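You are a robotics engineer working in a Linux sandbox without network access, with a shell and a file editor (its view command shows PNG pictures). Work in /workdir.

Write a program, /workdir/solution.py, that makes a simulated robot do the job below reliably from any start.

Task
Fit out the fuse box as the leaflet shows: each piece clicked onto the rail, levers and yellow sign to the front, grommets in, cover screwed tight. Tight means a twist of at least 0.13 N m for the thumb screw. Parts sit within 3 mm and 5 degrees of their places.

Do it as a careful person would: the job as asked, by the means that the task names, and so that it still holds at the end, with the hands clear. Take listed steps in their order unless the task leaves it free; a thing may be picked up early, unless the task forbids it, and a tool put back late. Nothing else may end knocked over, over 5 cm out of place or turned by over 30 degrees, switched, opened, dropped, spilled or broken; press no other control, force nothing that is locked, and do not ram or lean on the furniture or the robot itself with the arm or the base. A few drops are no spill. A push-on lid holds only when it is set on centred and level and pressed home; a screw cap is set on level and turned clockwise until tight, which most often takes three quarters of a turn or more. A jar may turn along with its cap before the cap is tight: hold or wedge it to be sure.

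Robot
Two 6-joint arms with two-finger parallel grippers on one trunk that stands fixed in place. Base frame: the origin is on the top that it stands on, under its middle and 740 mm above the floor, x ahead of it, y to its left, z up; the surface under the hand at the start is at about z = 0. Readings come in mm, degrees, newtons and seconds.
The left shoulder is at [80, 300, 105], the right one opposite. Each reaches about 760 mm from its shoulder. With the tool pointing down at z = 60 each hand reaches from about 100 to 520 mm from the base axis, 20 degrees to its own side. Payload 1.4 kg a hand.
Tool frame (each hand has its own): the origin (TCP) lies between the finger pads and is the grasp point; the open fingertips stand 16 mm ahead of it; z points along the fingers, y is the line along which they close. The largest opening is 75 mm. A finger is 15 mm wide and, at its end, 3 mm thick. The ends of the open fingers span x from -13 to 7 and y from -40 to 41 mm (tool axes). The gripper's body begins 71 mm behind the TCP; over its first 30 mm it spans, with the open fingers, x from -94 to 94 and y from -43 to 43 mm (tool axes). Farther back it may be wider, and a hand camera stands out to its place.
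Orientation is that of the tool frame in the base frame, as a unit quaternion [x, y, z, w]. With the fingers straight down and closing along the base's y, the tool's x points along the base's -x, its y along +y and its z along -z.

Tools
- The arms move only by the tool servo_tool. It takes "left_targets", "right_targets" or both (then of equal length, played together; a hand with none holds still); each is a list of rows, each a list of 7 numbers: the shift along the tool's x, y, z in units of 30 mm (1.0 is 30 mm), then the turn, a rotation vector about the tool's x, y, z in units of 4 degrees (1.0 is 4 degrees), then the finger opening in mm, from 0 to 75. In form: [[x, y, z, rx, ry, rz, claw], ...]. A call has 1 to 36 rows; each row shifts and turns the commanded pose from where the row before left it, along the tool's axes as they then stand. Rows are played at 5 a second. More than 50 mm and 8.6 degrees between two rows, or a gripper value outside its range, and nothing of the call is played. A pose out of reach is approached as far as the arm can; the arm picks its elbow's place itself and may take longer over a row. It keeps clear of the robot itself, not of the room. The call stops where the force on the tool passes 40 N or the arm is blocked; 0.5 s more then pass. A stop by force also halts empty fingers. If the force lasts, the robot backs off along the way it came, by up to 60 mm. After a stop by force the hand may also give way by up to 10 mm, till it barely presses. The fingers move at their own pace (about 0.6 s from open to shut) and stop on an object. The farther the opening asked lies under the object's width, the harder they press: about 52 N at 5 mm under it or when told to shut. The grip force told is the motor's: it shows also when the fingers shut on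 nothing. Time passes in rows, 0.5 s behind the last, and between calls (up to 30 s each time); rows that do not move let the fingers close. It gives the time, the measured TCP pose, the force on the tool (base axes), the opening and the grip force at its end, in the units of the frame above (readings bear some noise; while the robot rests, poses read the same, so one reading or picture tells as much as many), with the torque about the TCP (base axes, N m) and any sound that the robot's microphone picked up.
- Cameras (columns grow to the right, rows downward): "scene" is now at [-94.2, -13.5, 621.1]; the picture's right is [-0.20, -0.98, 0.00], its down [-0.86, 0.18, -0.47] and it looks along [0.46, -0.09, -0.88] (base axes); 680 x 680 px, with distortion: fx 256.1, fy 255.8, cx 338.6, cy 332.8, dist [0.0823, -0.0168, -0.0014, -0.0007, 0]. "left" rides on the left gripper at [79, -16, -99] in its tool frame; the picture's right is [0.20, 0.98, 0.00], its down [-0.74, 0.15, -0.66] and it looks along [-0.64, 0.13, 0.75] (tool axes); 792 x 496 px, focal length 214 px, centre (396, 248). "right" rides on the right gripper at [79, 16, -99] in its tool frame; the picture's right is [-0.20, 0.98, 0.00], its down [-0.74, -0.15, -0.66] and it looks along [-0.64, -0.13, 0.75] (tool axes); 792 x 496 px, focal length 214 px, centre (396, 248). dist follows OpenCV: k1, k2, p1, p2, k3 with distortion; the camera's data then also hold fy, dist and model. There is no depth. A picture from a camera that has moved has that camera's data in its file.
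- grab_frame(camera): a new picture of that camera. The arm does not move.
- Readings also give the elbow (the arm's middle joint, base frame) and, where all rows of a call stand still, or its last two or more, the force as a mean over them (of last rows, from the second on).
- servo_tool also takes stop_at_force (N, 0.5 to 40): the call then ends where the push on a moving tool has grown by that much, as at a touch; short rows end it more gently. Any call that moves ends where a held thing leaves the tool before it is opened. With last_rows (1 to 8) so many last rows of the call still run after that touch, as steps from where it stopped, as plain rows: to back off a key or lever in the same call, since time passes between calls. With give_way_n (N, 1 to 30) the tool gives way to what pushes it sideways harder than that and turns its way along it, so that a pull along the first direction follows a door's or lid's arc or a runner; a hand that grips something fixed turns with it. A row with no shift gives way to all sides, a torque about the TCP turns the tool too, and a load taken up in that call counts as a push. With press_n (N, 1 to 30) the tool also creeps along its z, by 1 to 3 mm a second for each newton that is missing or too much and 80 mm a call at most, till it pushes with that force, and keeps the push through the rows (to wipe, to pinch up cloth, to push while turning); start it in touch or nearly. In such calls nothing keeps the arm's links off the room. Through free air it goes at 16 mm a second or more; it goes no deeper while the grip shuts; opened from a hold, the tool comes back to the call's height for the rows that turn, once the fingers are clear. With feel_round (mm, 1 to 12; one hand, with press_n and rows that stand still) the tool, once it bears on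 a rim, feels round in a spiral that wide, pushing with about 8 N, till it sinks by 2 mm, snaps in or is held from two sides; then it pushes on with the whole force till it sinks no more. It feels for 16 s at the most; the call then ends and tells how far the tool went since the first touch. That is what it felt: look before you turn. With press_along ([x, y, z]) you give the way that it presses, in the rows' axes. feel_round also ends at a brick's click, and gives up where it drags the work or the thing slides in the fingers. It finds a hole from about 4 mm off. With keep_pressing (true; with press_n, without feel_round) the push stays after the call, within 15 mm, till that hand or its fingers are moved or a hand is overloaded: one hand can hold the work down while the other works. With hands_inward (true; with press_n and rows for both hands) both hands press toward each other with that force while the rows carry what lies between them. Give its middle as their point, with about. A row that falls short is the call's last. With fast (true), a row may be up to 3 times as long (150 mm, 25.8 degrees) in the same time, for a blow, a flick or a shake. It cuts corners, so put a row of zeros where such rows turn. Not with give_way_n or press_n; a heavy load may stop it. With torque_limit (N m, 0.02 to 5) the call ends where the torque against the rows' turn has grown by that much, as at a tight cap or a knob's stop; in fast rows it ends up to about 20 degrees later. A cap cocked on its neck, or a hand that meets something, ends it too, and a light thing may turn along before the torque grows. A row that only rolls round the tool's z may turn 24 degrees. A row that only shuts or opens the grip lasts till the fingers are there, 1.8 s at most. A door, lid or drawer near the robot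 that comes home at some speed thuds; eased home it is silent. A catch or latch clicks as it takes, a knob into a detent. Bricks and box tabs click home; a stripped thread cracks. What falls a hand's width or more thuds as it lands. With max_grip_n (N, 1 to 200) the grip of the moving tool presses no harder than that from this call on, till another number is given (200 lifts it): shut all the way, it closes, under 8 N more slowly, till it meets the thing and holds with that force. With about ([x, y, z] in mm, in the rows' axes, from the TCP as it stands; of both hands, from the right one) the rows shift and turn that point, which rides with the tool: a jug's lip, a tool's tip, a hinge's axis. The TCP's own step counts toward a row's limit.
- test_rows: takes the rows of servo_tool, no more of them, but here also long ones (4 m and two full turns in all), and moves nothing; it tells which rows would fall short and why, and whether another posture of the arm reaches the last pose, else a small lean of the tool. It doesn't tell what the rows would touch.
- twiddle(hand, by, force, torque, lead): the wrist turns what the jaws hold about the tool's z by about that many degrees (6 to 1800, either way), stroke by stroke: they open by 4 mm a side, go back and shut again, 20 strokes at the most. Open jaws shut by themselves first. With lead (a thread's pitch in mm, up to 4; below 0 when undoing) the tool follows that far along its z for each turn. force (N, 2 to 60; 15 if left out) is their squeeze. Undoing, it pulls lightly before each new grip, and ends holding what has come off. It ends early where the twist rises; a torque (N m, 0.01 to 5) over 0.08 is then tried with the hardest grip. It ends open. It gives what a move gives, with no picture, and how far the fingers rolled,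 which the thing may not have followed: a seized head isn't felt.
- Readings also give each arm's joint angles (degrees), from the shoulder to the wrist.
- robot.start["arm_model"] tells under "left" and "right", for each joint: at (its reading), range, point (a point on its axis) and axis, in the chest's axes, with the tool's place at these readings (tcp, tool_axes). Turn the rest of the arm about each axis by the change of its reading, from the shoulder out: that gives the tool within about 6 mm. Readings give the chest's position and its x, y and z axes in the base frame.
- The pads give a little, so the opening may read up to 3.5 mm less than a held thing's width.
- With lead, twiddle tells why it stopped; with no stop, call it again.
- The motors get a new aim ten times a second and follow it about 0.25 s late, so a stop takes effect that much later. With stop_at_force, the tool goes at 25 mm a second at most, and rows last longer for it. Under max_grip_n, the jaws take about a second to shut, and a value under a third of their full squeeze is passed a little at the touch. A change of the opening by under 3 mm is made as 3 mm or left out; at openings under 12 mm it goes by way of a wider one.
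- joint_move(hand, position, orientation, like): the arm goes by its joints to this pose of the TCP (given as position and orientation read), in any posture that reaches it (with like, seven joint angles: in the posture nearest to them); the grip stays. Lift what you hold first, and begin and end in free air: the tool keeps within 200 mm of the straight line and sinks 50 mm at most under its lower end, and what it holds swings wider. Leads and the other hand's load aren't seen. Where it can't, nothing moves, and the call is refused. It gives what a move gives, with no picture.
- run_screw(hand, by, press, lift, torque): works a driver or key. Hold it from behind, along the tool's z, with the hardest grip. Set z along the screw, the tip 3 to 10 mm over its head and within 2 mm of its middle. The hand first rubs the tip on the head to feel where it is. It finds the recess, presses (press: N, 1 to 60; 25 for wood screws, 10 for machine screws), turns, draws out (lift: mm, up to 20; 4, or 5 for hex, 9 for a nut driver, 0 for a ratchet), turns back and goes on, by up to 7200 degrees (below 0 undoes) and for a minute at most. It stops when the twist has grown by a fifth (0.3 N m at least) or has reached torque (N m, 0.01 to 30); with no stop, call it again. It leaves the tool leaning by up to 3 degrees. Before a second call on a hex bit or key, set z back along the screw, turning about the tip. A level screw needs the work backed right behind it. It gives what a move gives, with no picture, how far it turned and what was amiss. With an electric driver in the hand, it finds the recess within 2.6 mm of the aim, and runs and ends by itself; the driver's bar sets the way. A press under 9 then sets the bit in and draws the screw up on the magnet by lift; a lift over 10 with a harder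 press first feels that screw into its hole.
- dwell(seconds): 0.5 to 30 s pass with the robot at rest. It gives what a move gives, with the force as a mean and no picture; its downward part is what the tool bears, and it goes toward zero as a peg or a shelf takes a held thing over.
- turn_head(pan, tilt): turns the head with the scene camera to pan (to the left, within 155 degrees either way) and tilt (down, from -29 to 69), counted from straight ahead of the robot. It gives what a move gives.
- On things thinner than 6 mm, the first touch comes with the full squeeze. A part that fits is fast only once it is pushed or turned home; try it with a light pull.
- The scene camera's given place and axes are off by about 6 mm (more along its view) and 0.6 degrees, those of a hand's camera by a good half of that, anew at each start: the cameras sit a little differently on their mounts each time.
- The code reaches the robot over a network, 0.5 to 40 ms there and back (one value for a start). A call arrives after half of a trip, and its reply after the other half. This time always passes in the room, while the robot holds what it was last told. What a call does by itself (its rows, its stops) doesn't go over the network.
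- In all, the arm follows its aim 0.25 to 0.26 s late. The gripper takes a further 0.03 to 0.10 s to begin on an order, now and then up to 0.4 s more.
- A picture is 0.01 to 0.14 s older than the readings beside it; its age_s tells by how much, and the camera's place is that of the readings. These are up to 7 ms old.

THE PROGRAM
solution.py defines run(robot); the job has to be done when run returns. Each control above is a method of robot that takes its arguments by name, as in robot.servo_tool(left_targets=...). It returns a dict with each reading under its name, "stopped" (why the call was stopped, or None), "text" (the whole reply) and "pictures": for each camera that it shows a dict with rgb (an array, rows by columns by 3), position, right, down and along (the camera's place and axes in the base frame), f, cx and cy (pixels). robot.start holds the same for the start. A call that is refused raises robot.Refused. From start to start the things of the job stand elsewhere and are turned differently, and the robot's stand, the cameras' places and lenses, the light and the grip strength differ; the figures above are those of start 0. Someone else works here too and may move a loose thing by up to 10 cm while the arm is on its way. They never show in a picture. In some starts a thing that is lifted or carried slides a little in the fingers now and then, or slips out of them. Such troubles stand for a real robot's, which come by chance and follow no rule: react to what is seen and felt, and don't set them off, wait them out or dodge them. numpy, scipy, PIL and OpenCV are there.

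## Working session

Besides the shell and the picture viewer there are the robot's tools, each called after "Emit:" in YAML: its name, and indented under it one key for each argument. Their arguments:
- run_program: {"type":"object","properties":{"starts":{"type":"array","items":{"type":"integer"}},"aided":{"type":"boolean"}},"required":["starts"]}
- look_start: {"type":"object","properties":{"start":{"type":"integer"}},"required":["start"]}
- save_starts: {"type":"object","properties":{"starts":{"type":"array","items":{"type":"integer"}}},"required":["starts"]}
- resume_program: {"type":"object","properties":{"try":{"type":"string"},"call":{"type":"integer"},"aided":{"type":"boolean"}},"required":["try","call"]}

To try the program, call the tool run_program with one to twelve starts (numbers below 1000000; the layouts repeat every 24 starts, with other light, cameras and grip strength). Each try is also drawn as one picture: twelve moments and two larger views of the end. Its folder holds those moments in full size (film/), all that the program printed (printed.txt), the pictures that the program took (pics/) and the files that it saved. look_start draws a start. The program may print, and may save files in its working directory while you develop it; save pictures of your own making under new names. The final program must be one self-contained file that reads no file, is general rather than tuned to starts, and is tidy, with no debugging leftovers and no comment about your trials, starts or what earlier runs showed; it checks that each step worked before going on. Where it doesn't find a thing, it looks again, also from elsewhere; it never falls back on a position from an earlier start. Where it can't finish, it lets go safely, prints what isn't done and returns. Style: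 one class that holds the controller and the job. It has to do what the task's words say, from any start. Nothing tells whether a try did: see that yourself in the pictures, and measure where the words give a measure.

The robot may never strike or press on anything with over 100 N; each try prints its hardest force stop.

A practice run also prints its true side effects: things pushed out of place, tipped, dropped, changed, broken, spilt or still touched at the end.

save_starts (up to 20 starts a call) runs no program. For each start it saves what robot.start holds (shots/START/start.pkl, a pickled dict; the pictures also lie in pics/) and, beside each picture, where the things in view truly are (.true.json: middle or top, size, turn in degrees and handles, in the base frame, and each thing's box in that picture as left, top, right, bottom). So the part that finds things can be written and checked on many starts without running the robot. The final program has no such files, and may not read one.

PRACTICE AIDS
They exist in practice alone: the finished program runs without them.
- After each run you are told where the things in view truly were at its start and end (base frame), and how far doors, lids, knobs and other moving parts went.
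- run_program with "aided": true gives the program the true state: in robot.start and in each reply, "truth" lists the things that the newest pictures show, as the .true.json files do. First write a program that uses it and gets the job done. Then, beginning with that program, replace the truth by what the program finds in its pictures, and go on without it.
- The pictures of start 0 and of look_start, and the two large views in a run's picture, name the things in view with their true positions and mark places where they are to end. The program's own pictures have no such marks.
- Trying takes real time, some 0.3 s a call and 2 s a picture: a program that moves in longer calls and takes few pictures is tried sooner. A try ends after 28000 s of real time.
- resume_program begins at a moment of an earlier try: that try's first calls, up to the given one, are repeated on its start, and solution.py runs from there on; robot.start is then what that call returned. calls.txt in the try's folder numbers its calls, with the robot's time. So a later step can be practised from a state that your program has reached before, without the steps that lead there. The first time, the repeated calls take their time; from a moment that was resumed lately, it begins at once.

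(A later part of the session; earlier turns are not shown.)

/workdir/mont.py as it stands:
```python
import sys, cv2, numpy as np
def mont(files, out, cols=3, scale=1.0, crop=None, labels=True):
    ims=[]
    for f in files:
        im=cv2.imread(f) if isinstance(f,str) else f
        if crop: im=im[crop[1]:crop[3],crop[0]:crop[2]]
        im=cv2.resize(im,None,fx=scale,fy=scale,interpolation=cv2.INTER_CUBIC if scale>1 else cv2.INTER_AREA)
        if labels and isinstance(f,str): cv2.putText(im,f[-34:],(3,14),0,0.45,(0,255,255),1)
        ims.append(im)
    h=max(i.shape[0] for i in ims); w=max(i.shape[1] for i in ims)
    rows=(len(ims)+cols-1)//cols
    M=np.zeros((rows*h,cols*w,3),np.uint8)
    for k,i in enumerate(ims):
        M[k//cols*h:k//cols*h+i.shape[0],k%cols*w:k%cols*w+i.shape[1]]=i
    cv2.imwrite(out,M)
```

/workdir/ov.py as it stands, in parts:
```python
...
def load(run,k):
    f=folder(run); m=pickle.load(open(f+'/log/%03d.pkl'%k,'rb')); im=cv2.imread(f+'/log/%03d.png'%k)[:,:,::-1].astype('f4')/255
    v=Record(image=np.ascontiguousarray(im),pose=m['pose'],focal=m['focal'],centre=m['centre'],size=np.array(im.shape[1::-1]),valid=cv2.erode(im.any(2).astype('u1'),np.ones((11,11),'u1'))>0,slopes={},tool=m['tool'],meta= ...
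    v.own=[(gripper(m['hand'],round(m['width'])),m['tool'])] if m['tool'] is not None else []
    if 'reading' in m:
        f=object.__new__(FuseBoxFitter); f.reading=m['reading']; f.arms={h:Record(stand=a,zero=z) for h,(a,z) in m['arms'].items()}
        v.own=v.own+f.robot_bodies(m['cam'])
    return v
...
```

```bash
cd /workdir && python - <<'E'
import pickle,json,numpy as np
np.set_printoptions(precision=1,suppress=True)
b=pickle.load(open('boxfits.pkl','rb')); print(type(b),len(b)); 
k=list(b)[0] if isinstance(b,dict) else 0; print(k,b[k])
for n in (0,3,13):
    seen={}
    for c in ('scene','left','right'):
        for t in json.load(open('shots/%d/pics/000_%s.true.json'%(n,c)))['things']: seen[tuple(t['centre'])]=t
    print(n,[(t['name'][:6],*map(int,t['centre']),t['yaw'],t['tilt']) for t in seen.values()])
E
ls runs | tail -30; cat lay.py | head -40
```

```text
<class 'list'> 121
0 (5, {'stopped': None, 'clock': 1.9, 'left_position': [300.6, 299.3, 126.2], 'left_orientation': [0.0, 1.0, -0.002, -0.004], 'left_ft_force': [2.8, -0.1, 0.8], 'left_wrist_torque': [-0.02, 0.04, 0.03], 'left_width': 74.9, 'left_gripper_force': 0.0, 'left_joint angles': [0.0, 3.1, 0.0, 101.2, 76.1, 89.8, 0.0], 'left_elbow': [94.0, 299.8, 369.0], 'right_position': [397.9, -296.2, 121.7], 'right_orientation': [0.0, 1.0, 0.003, -0.011], 'right_ft_force': [-0.4, -0.4, 0.0], 'right_wrist_torque': [0.02, 0.03, -0.03], 'right_width': 74.9, 'right_gripper_force': 0.1, 'right_joint angles': [0.5, 26.0, 0.0, 73.6, 81.7, 89.7, 0.4], 'right_elbow': [196.0, -299.1, 341.9], "left joints allow a turn about the tool's z of": [120.0, -120.0], 'chest position': [-0.0, -0.0, 105.0], 'chest axes': [[1.0, 0.0, 0.0], [0.0, 1.0, 0.0], [0.0, 0.0, 1.0]], 'head pan, tilt': [33.1, 56.3], 'truth': [{'name': 'cable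 grommet', 'centre': [335.0, -82.0, 13.0], 'size': [34.0, 14.0, 27.0], 'yaw': -92.0, 'tilt': 0, 'foot_top_z': [0.0, 27.0]}, {'name': 'cable grommet', 'centre': [295.0, -104.0, 13.0], 'size': [34.0, 14.0, 27.0], 'yaw': -104.0, 'tilt': 0, 'foot_top_z': [0.0, 27.0]}, {'name': 'fuse box cover', 'centre': [230.0, 88.0, 10.0], 'size': [300.0, 150.0, 20.0], 'yaw': -17.0, 'tilt': 0, 'foot_top_z': [0.0, 20.0]}, {'name': 'isolator', 'centre': [224.0, 823.0, 18.0], 'size': [36.0, 81.0, 70.0], 'yaw': -111.0, 'tilt': 90, 'foot_top_z': [0.0, 36.0]}, {'name': 'trip switch', 'centre': [79.0, 514.0, 18.0], 'size': [36.0, 81.0, 70.0], 'yaw': 18.0, 'tilt': 90, 'foot_top_z': [0.0, 36.0]}, {'name': 'cooker trip', 'centre': [251.0, 706.0, 9.0], 'size': [18.0, 81.0, 70.0], 'yaw': 125.0, 'tilt': 90, 'foot_top_z': [0.0, 18.0]}, {'name': 'ring trip', 'centre': [217.0, 591.0, 9.0], 'size': [18.0, 81.0, 70.0], 'yaw': 57.0, 'tilt': 90, 'foot_top_z': [0.0, 18.0]}, {'name': 'heater trip', 'centre': [134.0, 758.0, 9.0], 'size': [18.0, 81.0, 70.0], 'yaw': 6.0, 'tilt': 90, 'foot_top_z': [0.0, 18.0]}, {'name': 'shed trip', 'centre': [343.0, 619.0, 9.0], 'size': [18.0, 81.0, 70.0], 'yaw': -176.0, 'tilt': 90, 'foot_top_z': [0.0, 18.0]}, {'name': 'lighting trip', 'centre': [461.0, 690.0, 9.0], 'size': [18.0, 81.0, 70.0], 'yaw': -113.0, 'tilt': 90, 'foot_top_z': [0.0, 18.0]}, {'name': 'lighting trip', 'centre': [410.0, 837.0, 9.0], 'size': [18.0, 81.0, 70.0], 'yaw': -54.0, 'tilt': 90, 'foot_top_z': [0.0, 18.0]}, {'name': 'blanking piece', 'centre': [414.0, 511.0, 9.0], 'size': [18.0, 81.0, 62.0], 'yaw': -119.0, 'tilt': 90, 'foot_top_z': [0.0, 18.0]}, {'name': 'thumb screw', 'centre': [220.0, -63.0, 19.0], 'size': [19.0, 19.0, 31.0], 'yaw': -90.0, 'tilt': 0, 'foot_top_z': [3.0, 34.0]}, {'name': 'thumb screw',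 'centre': [220.0, -117.0, 19.0], 'size': [19.0, 19.0, 31.0], 'yaw': -90.0, 'tilt': 0, 'foot_top_z': [3.0, 34.0]}, {'name': 'leaflet', 'centre': [579.0, 400.0, 133.0], 'size': [420.0, 193.0, 265.0], 'yaw': -90.0, 'tilt': 0, 'foot_top_z': [0.0, 265.0]}]}, {'left': array([  0. ,   2.6, 102. ,  75.5,  -0. ,   0. ])}, array([[  0.2,  -0.7,  -0.6,  80.4],
       [  1. ,   0.2,   0.1, -16.6],
       [ -0. ,  -0.7,   0.8, -94.3],
       [  0. ,   0. ,   0. ,   1. ]]), namespace(M=array([[ -0. ,   1. ,   0. , 284.3],
       [ -1. ,  -0. ,   0. , 351. ],
       [  0. ,  -0. ,   1. ,  -0.4],
       [  0. ,   0. ,   0. ,   1. ]]), n=np.float64(679.9279850747939), score=np.float64(0.7089968561780958), H=array([[    281. ,       4.4,      16.5,    -918.7,  -15700.4,   -1151.5],
       [      4.4,     950. ,      51.9,  -14181.8,   -1762. ,    3863.8],
       [     16.5,      51.9,     206.7,    2203.2,    6786.1,    2673.9],
       [   -918.7,  -14181.8,    2203.2, 1021462. ,   41611.2, -122801.5],
       [ -15700.4,   -1762. ,    6786.1,   41611.2, 2185803.6, -533422.9],
       [  -1151.5,    3863.8,    2673.9, -122801.5, -533422.9, 6956674.8]]), e=namespace(k=array([   4,    6,   91,   95,   99,  103,  121,  123,  139,  141,  143,
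        145,  147,  149,  151,  153,  155,  157,  159,  161,  163,  165,
        167,  169,  171,  173,  175,  177,  179,  181,  183,  185,  187,
        189,  191,  193,  195,  197,  199,  201,  203,  205,  207,  209,
        225,  229,  328,  330,  332,  342,  362,  364,  366,  368,  370,
        372,  374,  376,  378,  380,  382,  384,  386,  388,  390,  392,
        394,  396,  398,  400,  402,  404,  406,  408,  410,  412,  414,
        416,  418,  420,  422,  424,  426,  428,  430,  432,  452,  456,
        458,  462,  466,  472,  476,  478,  482,  486,  490,  506,  510,
        542,  544,  574,  576,  578,  580,  586,  588,  594,  625,  626,
        628,  629,  630,  632,  634,  636,  651,  652,  672,  674,  680,
        682,  683,  684,  686,  689,  690,  720,  722,  724,  726,  732,
        734,  768,  772,  774,  804,  820,  822,  824,  830,  832,  838,
        841,  842,  844,  846,  850,  852,  858,  860,  862,  865,  866,
        868,  874,  876,  882,  884,  886,  889,  890,  892,  898,  900,
        906,  908,  910,  913,  914,  916,  942,  944,  950,  952,  958,
        961,  962,  963,  965,  967,  969,  971,  973,  975,  977,  979,
        981,  983,  987,  988,  990,  995,  996,  998, 1000, 1002, 1012,
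       1014, 1016, 1019, 1020, 1022, 1027, 1028, 1030, 1032, 1034, 1038,
       1039, 1041, 1043, 1045, 1047, 1049, 1051, 1053, 1055, 1057, 1058,
       1059, 1060, 1065, 1066, 1068, 1070, 1072, 1074, 1077, 1078, 1080,
       1086, 1088, 1089, 1094, 1095, 1097, 1099, 1101, 1103, 1106, 1107,
       1109, 1114, 1115, 1117, 1119, 1124, 1125, 1127, 1129, 1131, 1133,
       1140, 1141, 1142, 1143, 1145, 1147, 1149, 1154, 1155, 1157, 1159,
       1161, 1163, 1170, 1171, 1172, 1173, 1175, 1177, 1179, 1180, 1185,
       1186, 1188, 1190, 1192, 1194, 1201, 1202, 1204, 1206, 1208, 1213,
       1214, 1216, 1218, 1220, 1226, 1227, 1228, 1229, 1231, 1235, 1237,
       1238, 1239, 1242, 1243, 1244, 1245, 1246, 1247, 1252, 1253, 1255,
       1257, 1259, 1265, 1275, 1276, 1277, 1278, 1279, 1280, 1281, 1283,
       1285, 1286, 1287, 1289, 1291, 1292, 1293, 1295, 1301, 1305, 1307,
       1308, 1309, 1311, 1313, 1314, 1315, 1317, 1323, 1324, 1328, 1330,
       1332, 1334, 1335, 1336, 1338, 1344, 1348, 1350, 1351, 1353, 1355,
       1356, 1357, 1359, 1365, 1366, 1367, 1371, 1373, 1375, 1377, 1378,
       1379, 1381, 1387, 1388, 1389, 1393, 1395, 1397, 1399, 1400, 1401,
       1403, 1409, 1410, 1411, 1415, 1417, 1418, 1420, 1423, 1424, 1426,
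       1427, 1428, 1429, 1430, 1431, 1432, 1442, 1454, 1456, 1461, 1462,
       1464, 1466, 1469, 1479, 1481, 1482, 1483, 1488, 1489, 1491, 1493,
       1505, 1507, 1508, 1509, 1514, 1515, 1517, 1519, 1531, 1533, 1534,
       1535, 1540, 1541, 1543, 1545, 1548, 1558, 1560, 1565, 1566, 1568,
       1570, 1582, 1584, 1585, 1590, 1591, 1593, 1595, 1598, 1599, 1609,
       1611, 1612, 1613, 1615, 1621, 1624, 1625, 1635, 1637, 1638, 1639,
       1641, 1647, 1650, 1651, 1661, 1663, 1664, 1665, 1666, 1668, 1674,
       1678, 1682, 1686, 1688, 1689, 1690, 1692, 1698, 1701, 1703, 1707,
       1711, 1713, 1714, 1715, 1716, 1717, 1719, 1725, 1729, 1733, 1737,
       1739, 1740, 1741, 1742, 1743, 1745, 1751, 1755, 1759, 1763, 1765,
       1766, 1767, 1768, 1769, 1771, 1777, 1780, 1782, 1786, 1790, 1792,
       1793, 1794, 1796, 1802, 1806, 1810, 1814, 1816, 1817, 1818, 1819,
       1821, 1827, 1830, 1831, 1833, 1837, 1841, 1843, 1844, 1845, 1847,
       1853, 1856, 1857, 1859, 1863, 1867, 1869, 1870, 1871, 1873, 1879,
       1881, 1883, 1886, 1887, 1893, 1895, 1896, 1897, 1898, 1900, 1906,
       1908, 1910, 1918, 1920, 1921, 1922, 1924, 1930, 1932, 1934, 1935,
       1943, 1945, 1946, 1947, 1948, 1949, 1951, 1957, 1959, 1961, 1968,
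       1969, 1971, 1973, 1975, 1976, 1977, 1983, 1985, 1987, 1994, 1995,
       1997, 1999, 2001, 2002, 2003, 2009, 2011, 2013, 2014, 2021, 2022,
       2024, 2026, 2028, 2034, 2036, 2038, 2045, 2052, 2059, 2060, 2062,
       2064, 2066, 2067, 2069, 2071, 2072, 2073, 2075, 2082, 2083, 2085,
       2087, 2089, 2091, 2093, 2094, 2095, 2097, 2104, 2105, 2107, 2109,
       2111, 2113, 2115, 2116, 2117, 2119, 2126, 2127, 2129, 2131, 2133,
       2134, 2136, 2138, 2140, 2147, 2148, 2150, 2152, 2154, 2156, 2158,
       2159, 2161, 2168, 2169, 2171, 2173, 2175, 2176, 2177, 2179, 2181,
       2183, 2190, 2191, 2193, 2195, 2197, 2198, 2199, 2201, 2203, 2204,
       2205, 2206, 2207, 2208, 2209, 2211, 2219, 2227, 2229, 2230, 2231,
       2233, 2235, 2237, 2238, 2239, 2240, 2243, 2245, 2252, 2254, 2257,
       2258, 2260, 2266, 2268, 2269, 2270, 2272, 2274, 2276, 2282, 2285,
       2286, 2288, 2294, 2296, 2297, 2298, 2300, 2302, 2304, 2305, 2310,
       2311, 2313, 2316, 2317, 2319, 2325, 2327, 2328, 2329, 2331, 2333,
       2335, 2340, 2341, 2343, 2346, 2347, 2349, 2354, 2355, 2357, 2359,
       2361, 2363, 2365, 2370, 2371, 2373, 2376, 2377, 2379, 2384, 2385,
       2387, 2389, 2391, 2393, 2395, 2396, 2402, 2405, 2406, 2408, 2413,
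       2414, 2416, 2418, 2420, 2422, 2424, 2428, 2429, 2430, 2431, 2432,
       2433, 2434, 2435, 2436, 2437, 2438, 2439, 2440, 2441, 2442, 2443,
       2444, 2445, 2446, 2447, 2448, 2449, 2450, 2455, 2456, 2458, 2460,
       2461, 2462, 2464, 2480, 2482, 2487, 2488, 2490, 2492, 2493, 2494,
       2497, 2499, 2501, 2503, 2505, 2507, 2509, 2511, 2513, 2515, 2519,
       2520, 2522, 2538, 2540, 2545, 2566, 2567, 2568, 2570, 2582, 2584,
       2590, 2591, 2592, 2594, 2606, 2608, 2615, 2616, 2618, 2630, 2632,
       2637, 2638, 2640, 2642, 2654, 2656, 2658, 2660, 2666, 2682, 2712,
       2714, 2752, 2754, 2758, 2760, 2762, 2795, 2796, 2800, 2801, 2802,
       2804, 2814, 2829, 2830, 2848, 2852, 2854, 2855, 2856, 2858, 2861,
       2862, 2900, 2902, 2904, 2908, 2912, 2942, 2944, 2980, 2982, 3006,
       3010, 3026, 3030, 3054, 3056, 3058, 3060, 3062, 3064, 3066, 3068,
       3070, 3072, 3074, 3076, 3078, 3080, 3082, 3084, 3086, 3088, 3090,
       3092, 3094, 3096, 3098, 3100, 3102, 3104, 3106, 3108, 3110, 3112,
       3114, 3116, 3118, 3120, 3122, 3124, 3154, 3158, 3268, 3270, 3272,
       3274, 3276, 3278, 3280, 3282, 3284, 3286, 3288, 3290, 3292, 3294,
       3296, 3298, 3300, 3302, 3304, 3306, 3308, 3310, 3312, 3314, 3316,
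       3318, 3320, 3322, 3324, 3326, 3328, 3330, 3332, 3334, 3336, 3338,
       3354, 3358]), uv=array([[673.5, 111.3],
       [668.6, 116.8],
       [674.1, 107.9],
       ...,
       [275.3, 232.9],
       [276. , 236.4],
       [276.1, 236.7]], shape=(959, 2)), N=array([[ 0.7,  0.7],
       [ 0.7,  0.7],
       [-0.3,  1. ],
       ...,
       [ 1. , -0.2],
       [ 1. , -0.2],
       [ 1. , -0.2]], shape=(959, 2)), con=array([[ 0. ,  0.2,  0.2],
       [ 0. ,  0.2,  0.2],
       [-0. , -0.2, -0.2],
       ...,
       [ 0.5,  0.5,  0.4],
       [ 0.5,  0.5,  0.4],
       [ 0.5,  0.5,  0.4]], shape=(959, 3))), good=array([0. , 0. , 0.2, 0.9, 0.5, 0.2, 0. , 0. , 0. , 0. , 0. , 0. , 0. ,
       0. , 0. , 0. , 1. , 1. , 1. , 1. , 1. , 1. , 1. , 1. , 1. , 1. ,
       1. , 1. , 1. , 1. , 1. , 1. , 1. , 1. , 1. , 1. , 1. , 1. , 1. ,
       1. , 1. , 1. , 1. , 1. , 1. , 1. , 0. , 1. , 0. , 1. , 1. , 1. ,
       1. , 1. , 1. , 1. , 1. , 1. , 1. , 1. , 1. , 1. , 1. , 1. , 1. ,
       1. , 1. , 1. , 1. , 1. , 1. , 1. , 1. , 1. , 1. , 1. , 1. , 1. ,
       1. , 1. , 1. , 1. , 1. , 1. , 1. , 1. , 0.4, 0. , 1. , 1. , 1. ,
       0. , 0. , 1. , 1. , 1. , 1. , 1. , 0.3, 1. , 1. , 1. , 1. , 1. ,
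       1. , 1. , 1. , 0.5, 1. , 1. , 1. , 1. , 1. , 1. , 1. , 1. , 1. ,
       1. , 1. , 1. , 0.1, 0. , 1. , 1. , 1. , 1. , 1. , 1. , 1. , 0.7,
       1. , 1. , 0. , 0.2, 1. , 1. , 1. , 1. , 1. , 1. , 1. , 0. , 0.4,
       0. , 0. , 0.2, 0.6, 1. , 1. , 1. , 0.3, 0.4, 0.1, 0. , 1. , 1. ,
       1. , 1. , 0. , 0.8, 0. , 0. , 0.7, 1. , 1. , 0.6, 0. , 0.4, 0. ,
       0. , 1. , 1. , 1. , 0.7, 0. , 0. , 1. , 1. , 1. , 0.9, 0. , 0. ,
       0. , 0. , 0. , 0. , 0. , 0. , 0. , 0.4, 0. , 0. , 1. , 0. , 0. ,
       1. , 1. , 0.5, 0. , 0.4, 0. , 0. , 1. , 1. , 0. , 1. , 1. , 1. ,
       0.2, 1. , 1. , 1. , 1. , 1. , 1. , 1. , 1. , 1. , 1. , 1. , 1. ,
       1. , 0. , 1. , 0.7, 0.1, 0. , 0.7, 0. , 0. , 1. , 1. , 1. , 0.6,
       0. , 1. , 1. , 1. , 0. , 0.6, 0.1, 0. , 0.5, 0.8, 1. , 1. , 1. ,
       0. , 0. , 1. , 1. , 0. , 0.6, 0.6, 1. , 0. , 0. , 1. , 1. , 1. ,
       0. , 0. , 1. , 1. , 0. , 0.5, 0.6, 0.8, 0. , 0. , 0.4, 1. , 1. ,
       0.9, 1. , 0. , 1. , 0.8, 1. , 0. , 0. , 0. , 0. , 1. , 1. , 0. ,
       0. , 1. , 1. , 1. , 0.4, 1. , 0.1, 0. , 0. , 1. , 1. , 1. , 0.8,
       0. , 0. , 0. , 0. , 0. , 0. , 1. , 0. , 1. , 1. , 1. , 0.6, 1. ,
       1. , 1. , 1. , 1. , 1. , 1. , 1. , 1. , 1. , 0.9, 0.6, 1. , 1. ,
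       0. , 1. , 0.4, 1. , 1. , 0.9, 1. , 1. , 1. , 1. , 0. , 1. , 0.5,
       1. , 1. , 1. , 1. , 1. , 1. , 0. , 1. , 0.7, 1. , 1. , 1. , 1. ,
       1. , 0. , 0. , 1. , 0.3, 1. , 1. , 1. , 1. , 1. , 1. , 0. , 0. ,
       1. , 0.7, 1. , 0.9, 1. , 1. , 1. , 1. , 0. , 0. , 1. , 0.6, 1. ,
       1. , 1. , 1. , 1. , 1. , 0. , 0. , 1. , 1. , 1. , 1. , 1. , 1. ,
       1. , 0.7, 1. , 1. , 0. , 0. , 1. , 0.7, 1. , 1. , 1. , 1. , 0.9,
       0. , 0. , 1. , 0.8, 1. , 1. , 0.7, 0.7, 0. , 0. , 1. , 0.7, 1. ,
       1. , 1. , 0.8, 0. , 0. , 1. , 0.5, 0.8, 1. , 1. , 0. , 0. , 1. ,
       0.4, 1. , 1. , 1. , 0.7, 0. , 1. , 0.7, 0.8, 1. , 1. , 1. , 0. ,
       0. , 1. , 0.7, 0.8, 0.8, 1. , 1. , 0. , 0. , 1. , 0.2, 0.9, 0.8,
       1. , 1. , 1. , 0. , 0.8, 1. , 0.1, 1. , 1. , 1. , 1. , 0. , 0. ,
       1. , 0.5, 0.8, 1. , 1. , 1. , 1. , 1. , 0. , 0.8, 0.8, 1. , 0.1,
       1. , 1. , 1. , 1. , 0. , 0. , 0.9, 0.8, 1. , 0.3, 1. , 1. , 1. ,
       1. , 0. , 0. , 1. , 0.8, 1. , 0.2, 0.9, 1. , 1. , 1. , 1. , 0. ,
       1. , 1. , 0.1, 1. , 1. , 1. , 1. , 0. , 0. , 0.7, 1. , 0.1, 0.7,
       0.5, 1. , 1. , 1. , 1. , 0. , 0. , 1. , 0.2, 0.9, 0.7, 1. , 1. ,
       1. , 1. , 0. , 0. , 1. , 0.9, 1. , 0.2, 0.5, 0.5, 1. , 1. , 0. ,
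       0. , 0.6, 1. , 1. , 1. , 0. , 1. , 1. , 0. , 0. , 1. , 1. , 1. ,
       0.3, 0.5, 1. , 1. , 0. , 0.4, 0.6, 0.4, 1. , 1. , 1. , 0. , 0. ,
       0. , 1. , 1. , 1. , 0.4, 0.3, 1. , 1. , 0.4, 0. , 0.2, 1. , 1. ,
       1. , 0.4, 0.4, 0.8, 1. , 0.2, 0.4, 0. , 0. , 1. , 1. , 1. , 0.7,
       1. , 0. , 0. , 1. , 0. , 0. , 1. , 1. , 1. , 0.6, 0. , 1. , 0.4,
       0.8, 0.2, 0. , 0. , 1. , 1. , 1. , 0. , 1. , 0.5, 0.6, 0.2, 0. ,
       1. , 1. , 1. , 1. , 0.9, 1. , 0.5, 0.6, 0.4, 0. , 1. , 1. , 1. ,
       1. , 0.7, 1. , 1. , 0.6, 0. , 1. , 1. , 1. , 1. , 0.9, 1. , 0.7,
       0.2, 0. , 0.9, 1. , 1. , 1. , 1. , 0.7, 1. , 1. , 0.2, 0. , 1. ,
       1. , 1. , 1. , 0.7, 0.7, 0.2, 1. , 0. , 1. , 1. , 1. , 1. , 1. ,
       1. , 0.5, 1. , 1. , 0. , 1. , 1. , 1. , 1. , 1. , 0.8, 0. , 0. ,
       0.2, 0.9, 0.8, 0.1, 0. , 0. , 1. , 1. , 0. , 1. , 1. , 1. , 1. ,
       0.6, 0. , 0. , 0. , 0.9, 1. , 0. , 0. , 1. , 1. , 1. , 1. , 1. ,
       1. , 0.7, 0.4, 0. , 0. , 1. , 1. , 0. , 1. , 1. , 1. , 1. , 1. ,
       1. , 0.9, 0. , 0. , 0. , 0. , 1. , 1. , 0.6, 1. , 1. , 1. , 1. ,
       1. , 1. , 0. , 0. , 0. , 0. , 0. , 0.9, 0.5, 1. , 1. , 1. , 0.9,
       1. , 0.2, 0. , 1. , 0. , 1. , 0. , 0. , 1. , 1. , 1. , 0. , 1. ,
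< truncated lines 177-190 >
..., 1. , 1. , 1. , 1. , 1. , 1. ,
       1. , 1. , 1. , 1. , 1. , 1. , 1. , 1. , 1. , 1. ]), res=array([-1.1, -1. ,  0.7, -0.1, -0. , -0.4,  0. ,  0. ,  0. , -1.3, -1.3,
       -1.2, -1.1,  0. ,  0. ,  2.2,  0.2,  0.1,  0.1,  0.1,  0. ,  0.1,
        0.1,  0.2,  0.1,  0.3,  0.2,  0.3,  0. , -0. ,  0.1, -0.2, -0.1,
       -0.1, -0. ,  0.1, -0. ,  0.1,  0.1,  0. ,  0. ,  0.1,  0. ,  0. ,
        0.3,  0.2, -0. ,  0.3, -0. , -0.3, -0.2, -0.2, -0.1, -0.2, -0.1,
       -0.1, -0.1, -0.2, -0.2, -0.1, -0.1, -0. , -0.2,  0. , -0.1,  0. ,
        0. , -0. , -0.1, -0.1, -0. , -0.1, -0.1, -0.1, -0.1, -0.1, -0.1,
       -0.1, -0.1, -0.1, -0.2, -0.1, -0.1, -0.1, -0.2, -0.1, -0.1, -0. ,
        0. ,  0.2, -0.1,  0. , -1.3,  0.3, -0. , -0.2, -0.1,  0.2, -0.4,
       -0. ,  0.2,  0.1,  0.4, -0.1, -0.1,  0.1, -0. ,  0.2,  0.1,  0. ,
       -0. ,  0.1, -0.1, -0. ,  0.3,  0.4, -0.1, -0. , -0.2, -0.3,  0.2,
       -0.9,  0.1, -0. , -0. , -0. , -0.1,  0.1,  0.1, -0.2,  0. ,  0. ,
       -1.3,  0.5,  0.3,  0. , -0.2,  0.1, -0.1, -0. , -0.1, -2. ,  0. ,
        0. ,  1.1, -0.4, -0.4,  0.1, -0. ,  0. ,  0.2, -0.1, -0.3, -0. ,
       -0.5,  0. , -0.1, -0.1, -0. , -0.1,  0. , -0.7, -0.7,  0.1, -0.1,
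        0. , -0. ,  0.3, -1. , -0. , -0.1,  0. , -0.1, -0.1, -0. , -0.9,
       -0.1,  0. , -0.1,  0.5,  2.1, -1. , -1.6, -1.7, -1.7, -1.6,  0. ,
        0. ,  0. , -0.6, -0.6, -1.7, -0.6, -0. , -1.1,  0.2, -0.1,  0.1,
       -0. ,  0. ,  0. , -0. , -0.1,  0.5, -0. ,  0.1,  0. , -0.1, -0.3,
       -0.1, -0.2, -0. , -0.1, -0.1, -0. , -0.1, -0.1, -0.1, -0.1,  0.2,
        0.2,  0.2,  1.6, -0.7, -0.5, -0.2, -0. , -0.1,  0. , -1. , -0.3,
        0.1, -0.1,  0.2,  1.3, -0.6,  0.4, -0. , -0. , -0.1, -0.5, -0. ,
       -0.1, -0. ,  0.1, -0. , -0.1,  0.9,  0. ,  0.1,  0. , -0. ,  0.2,
        0.1,  0. ,  0. , -0.7,  0.3, -0.1, -0.1,  1.2, -0.9, -0. ,  0. ,
       -0. , -0.2,  0.3,  0.1, -1.6, -0. ,  0.4,  0.1, -0.2,  0.1,  0.6,
       -1.8,  0.1,  0.1,  0.2, -0.1, -1. , -0. , -1.3,  0. , -0.1,  1. ,
        0. ,  0. , -0.1, -0.1, -0.2, -0. ,  0.1, -0. , -0. ,  0.1, -0.2,
        0.1,  0.1,  0. ,  0. ,  1.5,  0. , -0. , -0. ,  0.3,  0. , -0.2,
        0.1,  0. , -0.2, -0.3, -0.7,  0. , -0.1,  0.2, -0.1,  0.2,  0.2,
       -0.2,  0.1,  0.2, -0.7,  0. ,  0.3,  0. , -0.1, -0.1, -0. , -0.1,
       -0. ,  0. , -0.1,  0.2,  0.8,  0. , -0. , -0.1, -0. ,  0.1, -0.2,
       -0. ,  0.1,  0.8,  0. , -0.3, -0.1,  0.1, -0.2,  0.1, -0. ,  0.2,
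        1. ,  0. , -0.3, -0.4,  0. ,  0.1,  0. , -0.2, -0.1,  0.1,  1.4,
       -0.9,  0.1, -0.2,  0.1,  0.1,  0.2, -0.3, -0.1,  0. ,  1.1,  0. ,
       -0. ,  0. , -0. , -0. ,  0.1, -0.2,  0.2, -0.2,  1. , -1.6, -0.1,
       -0.3, -0.2,  0.1,  0.1,  0.1,  0.5, -0.1,  0.1, -0.2,  1.4, -1. ,
        0.1, -0.2,  0.1,  0.1, -0.3,  0. ,  0.1,  0.9,  0. ,  0. ,  0. ,
        0.2, -0.3,  0. ,  0.3,  1. ,  0. , -0.2, -0.1,  0.2, -0.1,  0.1,
        0.1,  0.8,  0. , -0. , -0.4,  0.2,  0.1, -0.3,  1. , -1.2, -0.1,
       -0.2,  0.2, -0.4,  0.1,  0.5,  0. , -0.1, -0.1,  0. ,  0.2,  0.1,
       -0.2,  1. ,  0. , -0.3, -0.1,  0. ,  0.1,  0.2, -0.3,  0.8,  0. ,
       -0.1, -0.3,  0.1,  0. ,  0.2, -0.3,  0.6,  0. , -0.1, -0.3, -0.6,
        0. ,  0. ,  0.2, -0.1,  1.2,  0. , -0.1, -0. ,  0.2,  0.1,  0.2,
        0.2, -0.3,  0.6,  0. ,  0.1,  0.1, -0.1, -0.4,  0.1,  0. ,  0.1,
       -0.3,  1.1,  0. ,  0.1, -0. ,  0.1, -0.6, -0.2,  0.1,  0.2, -0.2,
        1.2, -1.2,  0.1,  0.1, -0.2, -0.7,  0.1,  0.2,  0.1,  0.2, -0.3,
        1.4, -0.8,  0. ,  0.2, -0. ,  0. ,  0.1, -0.2,  1. , -1.4,  0. ,
       -0.1, -0. ,  0.1,  0.1,  0.3,  0.2,  0. , -0.2,  1.3,  0. , -0.2,
       -0.5, -0. ,  0.2,  0.2,  0. ,  0.1, -0.2,  1. , -1.8, -0.2, -0. ,
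        0.2, -0.4,  0.1,  0.1,  0.1, -0.3,  1.3, -0.9, -0. , -0.1,  0.4,
        0.1,  0. ,  0.1, -0.2,  1.4, -1.1, -0.1,  0. ,  0.2,  0.3,  0.2,
        0.2, -0.3,  1.4, -0.7,  0. ,  0. , -0.2,  0.2,  0.2,  0. ,  1.3,
       -1.2, -0.2,  0.2, -0.2,  0.2,  0.1,  0.3,  0. , -0.4,  1.5, -0.7,
       -0. ,  0.2, -0.2,  0.1, -0. , -0.3,  0.2, -0.3,  0. ,  1.4, -1. ,
       -0.2,  0.2, -0.3,  0.4,  0.1, -1. , -0. , -0.3,  1.4, -0.9, -0. ,
        0.1, -0.3, -0.1, -1.9,  0. ,  0.1,  0. , -0.8,  1.5, -0.9, -0. ,
        0.4, -0.2,  0.1, -0.1, -0. , -0. , -0. ,  1.5, -0.7, -0.1,  0.2,
       -0.3,  0.1,  0.2, -0.1,  0.1, -0.2,  1.5, -0.8, -0.3,  0.2, -0.3,
        0.1,  0.1, -0.1, -0.2,  1.6, -0.7, -0.2,  0.2, -0.3, -0.2,  0.1,
       -0. , -0.2,  1.5, -0.8, -0.1,  0.5, -0.1, -0.1,  0.1,  0.1,  0. ,
       -0.2,  1.6, -0.6, -0. ,  0.3, -0.2,  0. ,  0.1, -0. , -0.2, -0. ,
       -0. ,  0.2,  0. ,  0.1, -0.1, -0. , -0.1,  0.1, -0. ,  1.7, -0.6,
        0. ,  0.4, -0.2,  0. ,  0. , -0. , -0. , -0.6,  0. ,  0. ,  0.2,
       -0. , -0. , -0.1,  0. ,  1.7, -0.5, -0.2,  0.4, -0.2,  0.2, -1.2,
       -0. , -0. ,  0.3,  0. ,  1.5, -0.8, -0.2,  0.4, -0.1, -0.2,  0. ,
       -0. ,  0.1, -0.4, -0. ,  0.9,  0.3, -0.1,  1.9, -0.5, -0.3,  0.3,
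       -0.2,  0.1,  0.1, -0.1, -0. ,  0.5, -1.7,  1.5, -0.8,  0. , -0.1,
        0. ,  0.4, -0.2,  0.2,  0.1, -0.1, -0. , -0. , -2. ,  1.4, -1. ,
        0.3,  0.3,  0.1,  0.5, -0.2,  0.2,  0.1, -0.4, -0. , -0.1,  1.9,
       -0.5,  1.2, -0. , -0.1,  0.3, -0.1,  0.8,  0.1, -0. , -0. , -0. ,
       -0.2, -0.8,  0. ,  0.7,  0.2,  2. ,  0.3,  1.8, -0.2, -0. , -0.1,
       -0. , -0.1, -0. , -0.1,  1.2,  0.7, -0. ,  2. , -0.1,  0.3, -0.1,
       -0. ,  0.5, -1.9,  0.2, -0.2, -2.1, -0.1,  0.4, -0. , -0. , -0. ,
       -0.6, -0.4, -0.5, -0.9, -0.8, -0.6, -0.5, -0.4, -0.5, -0.4, -2.2,
        0.5, -2. ,  0.3, -0.1,  0.3, -0. , -0.5, -0. ,  0.4,  0.2, -0.1,
       -0.1, -1.2,  0.6, -2.1,  0.3, -0.1, -0.6,  0.4, -1.7,  0.3, -0.1,
        0. ,  0.4,  0. , -1.6, -0. , -0.1,  0.3,  0.1, -0. ,  0.1,  0.1,
        0. ,  0.1, -0.1, -0.1, -0.1, -0. , -0.1,  0.1,  0. , -0.1, -0.2,
        0.1, -0. ,  0.2, -0.2, -0.2,  0. , -0.1, -0. , -0.1,  0. , -0. ,
       -0. ,  0. ,  0. , -0.1, -0.2, -0. , -0. , -0. , -0.1, -0.1,  0.1,
       -0.1, -0.1, -0. , -0.1, -0.1,  0.1, -0. , -0. , -0.1, -0. ,  0. ,
       -0.1, -0.1, -0.1, -0. , -0. , -0.1, -0. ,  0.1,  0. , -0. , -0.1,
       -0.1, -0.1, -0.1, -0.2, -0.2, -0.1,  0. , -0. ,  0. , -0. , -0.1,
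       -0. ,  0. , -0.1,  0. ,  0.1, -0.1,  0.1, -0.1,  0.3,  0.4,  0. ,
        0.5,  0.5, -0.1, -0.1, -0. ,  0.1,  0.1,  0. ,  0.2,  0. ,  0. ,
        0.1,  0. ,  0. ,  0.1,  0.1,  0.1,  0.1,  0.1,  0. ,  0.1,  0.1,
        0.1,  0.1,  0.2,  0.2,  0.1,  0.1,  0.1,  0.2,  0.1, -0.1,  0.1,
       -0.1, -0.1]), w=array([1. , 1. , 0.2, 0.9, 0.5, 0.2, 0. , 0. , 0. , 0.2, 0.3, 0.2, 0. ,
       0. , 0. , 1. , 1. , 1. , 1. , 1. , 1. , 1. , 1. , 1. , 1. , 1. ,
       1. , 1. , 1. , 1. , 1. , 1. , 1. , 1. , 1. , 1. , 1. , 1. , 1. ,
       1. , 1. , 1. , 1. , 1. , 1. , 1. , 0. , 1. , 0. , 1. , 1. , 1. ,
       1. , 1. , 1. , 1. , 1. , 1. , 1. , 1. , 1. , 1. , 1. , 1. , 1. ,
       1. , 1. , 1. , 1. , 1. , 1. , 1. , 1. , 1. , 1. , 1. , 1. , 1. ,
       1. , 1. , 1. , 1. , 1. , 1. , 1. , 1. , 0.4, 0. , 1. , 1. , 1. ,
       0. , 1. , 1. , 1. , 1. , 1. , 1. , 0.3, 1. , 1. , 1. , 1. , 1. ,
       1. , 1. , 1. , 0.5, 1. , 1. , 1. , 1. , 1. , 1. , 1. , 1. , 1. ,
       1. , 1. , 1. , 0.1, 1. , 1. , 1. , 1. , 1. , 1. , 1. , 1. , 0.7,
       1. , 1. , 1. , 0.2, 1. , 1. , 1. , 1. , 1. , 1. , 1. , 1. , 0.4,
       0. , 1. , 0.2, 0.6, 1. , 1. , 1. , 0.3, 0.4, 0.1, 0. , 1. , 1. ,
       1. , 1. , 0. , 0.8, 0. , 0. , 0.7, 1. , 1. , 0.6, 0. , 0.4, 0.3,
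       0. , 1. , 1. , 1. , 0.7, 0. , 0.3, 1. , 1. , 1. , 0.9, 0.2, 0.1,
       0. , 0. , 0. , 0.1, 0. , 0. , 0. , 0.4, 0. , 0.4, 1. , 0. , 0.3,
       1. , 1. , 0.5, 0. , 0.4, 0. , 0. , 1. , 1. , 0. , 1. , 1. , 1. ,
       0.2, 1. , 1. , 1. , 1. , 1. , 1. , 1. , 1. , 1. , 1. , 1. , 1. ,
       1. , 1. , 1. , 0.7, 0.1, 0. , 0.7, 0. , 0. , 1. , 1. , 1. , 0.6,
       1. , 1. , 1. , 1. , 0. , 0.6, 0.1, 0. , 0.5, 0.8, 1. , 1. , 1. ,
       1. , 0. , 1. , 1. , 0. , 0.6, 0.6, 1. , 0. , 0. , 1. , 1. , 1. ,
       1. , 0.2, 1. , 1. , 0. , 0.5, 0.6, 0.8, 0.1, 0. , 0.4, 1. , 1. ,
       0.9, 1. , 0.1, 1. , 0.8, 1. , 0. , 0.1, 0. , 0.2, 1. , 1. , 1. ,
       0. , 1. , 1. , 1. , 0.4, 1. , 0.1, 0. , 0. , 1. , 1. , 1. , 0.8,
       0. , 0. , 0.1, 0. , 0. , 0. , 1. , 0. , 1. , 1. , 1. , 0.6, 1. ,
       1. , 1. , 1. , 1. , 1. , 1. , 1. , 1. , 1. , 0.9, 0.6, 1. , 1. ,
       0. , 1. , 0.4, 1. , 1. , 0.9, 1. , 1. , 1. , 1. , 0. , 1. , 0.5,
       1. , 1. , 1. , 1. , 1. , 1. , 0. , 1. , 0.7, 1. , 1. , 1. , 1. ,
       1. , 1. , 0. , 1. , 0.3, 1. , 1. , 1. , 1. , 1. , 1. , 1. , 1. ,
       1. , 0.7, 1. , 0.9, 1. , 1. , 1. , 1. , 1. , 0. , 1. , 0.6, 1. ,
       1. , 1. , 1. , 1. , 1. , 1. , 0.1, 1. , 1. , 1. , 1. , 1. , 1. ,
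       1. , 0.7, 1. , 1. , 1. , 0.4, 1. , 0.7, 1. , 1. , 1. , 1. , 0.9,
       1. , 0. , 1. , 0.8, 1. , 1. , 0.7, 0.7, 1. , 0. , 1. , 0.7, 1. ,
       1. , 1. , 0.8, 1. , 0. , 1. , 0.5, 0.8, 1. , 1. , 1. , 0. , 1. ,
       0.4, 1. , 1. , 1. , 0.7, 0. , 1. , 0.7, 0.8, 1. , 1. , 1. , 1. ,
       0. , 1. , 0.7, 0.8, 0.8, 1. , 1. , 1. , 0. , 1. , 0.2, 0.9, 0.8,
       1. , 1. , 1. , 0. , 0.8, 1. , 0.1, 1. , 1. , 1. , 1. , 1. , 0. ,
       1. , 0.5, 0.8, 1. , 1. , 1. , 1. , 1. , 0. , 0.8, 0.8, 1. , 0.1,
       1. , 1. , 1. , 1. , 1. , 0. , 0.9, 0.8, 1. , 0.3, 1. , 1. , 1. ,
       1. , 1. , 0.5, 1. , 0.8, 1. , 0.2, 0.9, 1. , 1. , 1. , 1. , 1. ,
       1. , 1. , 0.1, 1. , 1. , 1. , 1. , 1. , 0. , 0.7, 1. , 0.1, 0.7,
       0.5, 1. , 1. , 1. , 1. , 1. , 0. , 1. , 0.2, 0.9, 0.7, 1. , 1. ,
       1. , 1. , 1. , 0.1, 1. , 0.9, 1. , 0.2, 0.5, 0.5, 1. , 1. , 1. ,
       0.2, 0.6, 1. , 1. , 1. , 0. , 1. , 1. , 1. , 0.7, 1. , 1. , 1. ,
       0.3, 0.5, 1. , 1. , 1. , 0.4, 0.6, 0.4, 1. , 1. , 1. , 0. , 1. ,
       0.3, 1. , 1. , 1. , 0.4, 0.3, 1. , 1. , 0.4, 1. , 0.2, 1. , 1. ,
       1. , 0.4, 0.4, 0.8, 1. , 0.2, 0.4, 1. , 1. , 1. , 1. , 1. , 0.7,
       1. , 0. , 0. , 1. , 1. , 0.8, 1. , 1. , 1. , 0.6, 0.1, 1. , 0.4,
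       0.8, 0.2, 1. , 1. , 1. , 1. , 1. , 0. , 1. , 0.5, 0.6, 0.2, 1. ,
       1. , 1. , 1. , 1. , 0.9, 1. , 0.5, 0.6, 0.4, 1. , 1. , 1. , 1. ,
       1. , 0.7, 1. , 1. , 0.6, 1. , 1. , 1. , 1. , 1. , 0.9, 1. , 0.7,
       0.2, 1. , 0.9, 1. , 1. , 1. , 1. , 0.7, 1. , 1. , 0.2, 1. , 1. ,
       1. , 1. , 1. , 0.7, 0.7, 0.2, 1. , 0. , 1. , 1. , 1. , 1. , 1. ,
       1. , 0.5, 1. , 1. , 1. , 1. , 1. , 1. , 1. , 1. , 0.8, 0. , 0. ,
       0.2, 0.9, 0.8, 0.1, 0. , 0. , 1. , 1. , 1. , 1. , 1. , 1. , 1. ,
       0.6, 0. , 0. , 0. , 0.9, 1. , 1. , 1. , 1. , 1. , 1. , 1. , 1. ,
       1. , 0.7, 0.4, 0. , 0.6, 1. , 1. , 1. , 1. , 1. , 1. , 1. , 1. ,
       1. , 0.9, 0. , 0. , 1. , 1. , 1. , 1. , 0.6, 1. , 1. , 1. , 1. ,
       1. , 1. , 0. , 0. , 1. , 1. , 1. , 0.9, 0.5, 1. , 1. , 1. , 0.9,
       1. , 0.2, 0. , 1. , 1. , 1. , 0.3, 0. , 1. , 1. , 1. , 1. , 1. ,
       0. , 1. , 0. , 1. , 0.1, 1. , 0.1, 1. , 0.1, 1. , 0.1, 1. , 0. ,
       1. , 0. , 1. , 0. , 1. , 0.2, 0.1, 0. , 1. , 1. , 1. , 0.9, 0. ,
       0.2, 1. , 1. , 1. , 1. , 1. , 1. , 1. , 1. , 1. , 1. , 1. , 1. ,
       1. , 1. , 1. , 1. , 1. , 0.7, 0.7, 0.1, 0.1, 1. , 1. , 1. , 1. ,
       0.8, 0.1, 0. , 1. , 1. , 1. , 1. , 0. , 0.1, 1. , 1. , 1. , 0. ,
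       0.1, 1. , 1. , 1. , 0. , 0.1, 0. , 1. , 1. , 1. , 1. , 1. , 1. ,
       1. , 1. , 1. , 1. , 1. , 1. , 1. , 1. , 1. , 1. , 1. , 1. , 1. ,
       1. , 1. , 1. , 1. , 1. , 1. , 1. , 1. , 1. , 1. , 1. , 1. , 1. ,
       1. , 1. , 1. , 1. , 1. , 1. , 1. , 1. , 1. , 1. , 1. , 1. , 1. ,
       1. , 1. , 1. , 1. , 1. , 1. , 1. , 1. , 1. , 1. , 1. , 1. , 1. ,
       1. , 1. , 1. , 1. , 1. , 1. , 1. , 1. , 1. , 1. , 1. , 1. , 1. ,
       1. , 1. , 1. , 1. , 1. , 1. , 1. , 1. , 1. , 1. , 1. , 0.4, 0.6,
       0.9, 1. , 1. , 1. , 1. , 1. , 1. , 1. , 1. , 1. , 1. , 1. , 1. ,
       1. , 1. , 1. , 1. , 1. , 1. , 1. , 1. , 1. , 1. , 1. , 1. , 1. ,
       1. , 1. , 1. , 1. , 1. , 1. , 1. , 1. , 1. , 1. ])))
0 [('cable ', 707, -506, 13, 84.0, 0), ('cable ', 775, -383, 13, -67.0, 0), ('fuse b', 595, -380, 10, 44.0, 0), ('isolat', 401, -7, 18, 101.0, 90), ('trip s', -28, 146, 18, -162.0, 90), ('cooker', 272, -15, 35, 126.0, 0), ('ring t', 320, -329, 9, 114.0, 90), ('heater', 236, 154, 9, 107.0, 90), ('shed t', 142, -222, 9, 122.0, 90), ('lighti', 152, 57, 9, -59.0, 90), ('lighti', 76, -99, 9, 63.0, 90), ('blanki', 311, 66, 9, 72.0, 90), ('thumb ', 624, -525, 19, -45.0, 0), ('thumb ', 663, -564, 19, -45.0, 0), ('leafle', 552, 57, 133, -45.0, 0)]
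3 [('cable ', 335, -82, 13, -92.0, 0), ('cable ', 295, -104, 13, -104.0, 0), ('fuse b', 230, 88, 10, -17.0, 0), ('isolat', 224, 823, 18, -111.0, 90), ('trip s', 79, 514, 18, 18.0, 90), ('cooker', 251, 706, 9, 125.0, 90), ('ring t', 217, 591, 9, 57.0, 90), ('heater', 134, 758, 9, 6.0, 90), ('shed t', 343, 619, 9, -176.0, 90), ('lighti', 461, 690, 9, -113.0, 90), ('lighti', 410, 837, 9, -54.0, 90), ('blanki', 414, 511, 9, -119.0, 90), ('thumb ', 220, -63, 19, -90.0, 0), ('thumb ', 220, -117, 19, -90.0, 0), ('leafle', 579, 400, 133, -90.0, 0)]
13 [('cable ', 301, -96, 13, 1.0, 0), ('cable ', 356, -81, 13, 98.0, 0), ('fuse b', 315, 91, 10, 2.0, 0), ('isolat', 409, 600, 18, -147.0, 90), ('trip s', 410, 839, 18, 174.0, 90), ('cooker', 102, 747, 9, -50.0, 90), ('ring t', 305, 635, 9, 150.0, 90), ('heater', 294, 745, 9, -94.0, 90), ('shed t', 24, 549, 9, -20.0, 90), ('lighti', 156, 576, 9, 175.0, 90), ('lighti', 434, 468, 9, -174.0, 90), ('blanki', 206, 874, 9, 21.0, 90), ('thumb ', 220, -63, 19, -90.0, 0), ('thumb ', 190, -102, 10, 58.0, 91), ('leafle', 579, 400, 133, -90.0, 0)]
021_start2
021_start5
021_start8
022_start12
022_start5
023_start0
023_start12
023_start20
023_start5
024_start1
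024_start13
025_start13
026_start1
027_start1
028_start1
029_start1
030_start1
031_start1
032_start1
033_start1
034_start10
034_start12
034_start13
034_start2
034_start20
034_start3
034_start4
034_start5
034_start6
034_start7
import json,numpy as np,cv2
from mont import mont
ims=[]
for s in range(24):
    im=np.full((400,330,3),60,np.uint8); k=.2
    f=lambda x,y:(int(190-y*k*0.95),int(250-x*k*.95))
    im=np.full((290,380,3),60,np.uint8); f=lambda x,y:(int(195-y*k),int(220-x*k))
    T={}
    for c in ('scene','left','right'):
        for t in json.load(open(f'shots/{s}/pics/000_{c}.true.json'))['things']: T[(t['name'],tuple(t['centre']))]=t
    for t in T.values():
        a=np.radians(t['yaw']); sx,sy,sz=t['size']
        if t['tilt']>45 and 'screw' not in t['name']: sx=sz
        if t['tilt']>45 and 'screw' in t['name']: col=(0,0,255)
        elif t['tilt']<45 and t['size'][1]==81: col=(0,255,0)
        else: col=(255,255,255)
        P=[f(t['centre'][0]+u*sx/2*np.cos(a)-v*sy/2*np.sin(a),t['centre'][1]+u*sx/2*np.sin(a)+v*sy/2*np.cos(a)) for u,v in((1,1),(1,-1),(-1,-1),(-1,1))]
        cv2.polylines(im,[np.array(P)],True,col,1)
    for y in(300,-300): cv2.circle(im,f(60,y),8,(0,200,255),1); cv2.circle(im,f(60,y),96,(0,100,125),1)
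    cv2.circle(im,f(0,0),4,(255,200,0),1)
    cv2.putText(im,str(s),(3,16),0,.6,(0,255,255),2); cv2.rectangle(im,(0,0),(379,289),(0,0,0),1); ims.append(im)
mont(ims,'v/lay.png',5)
```

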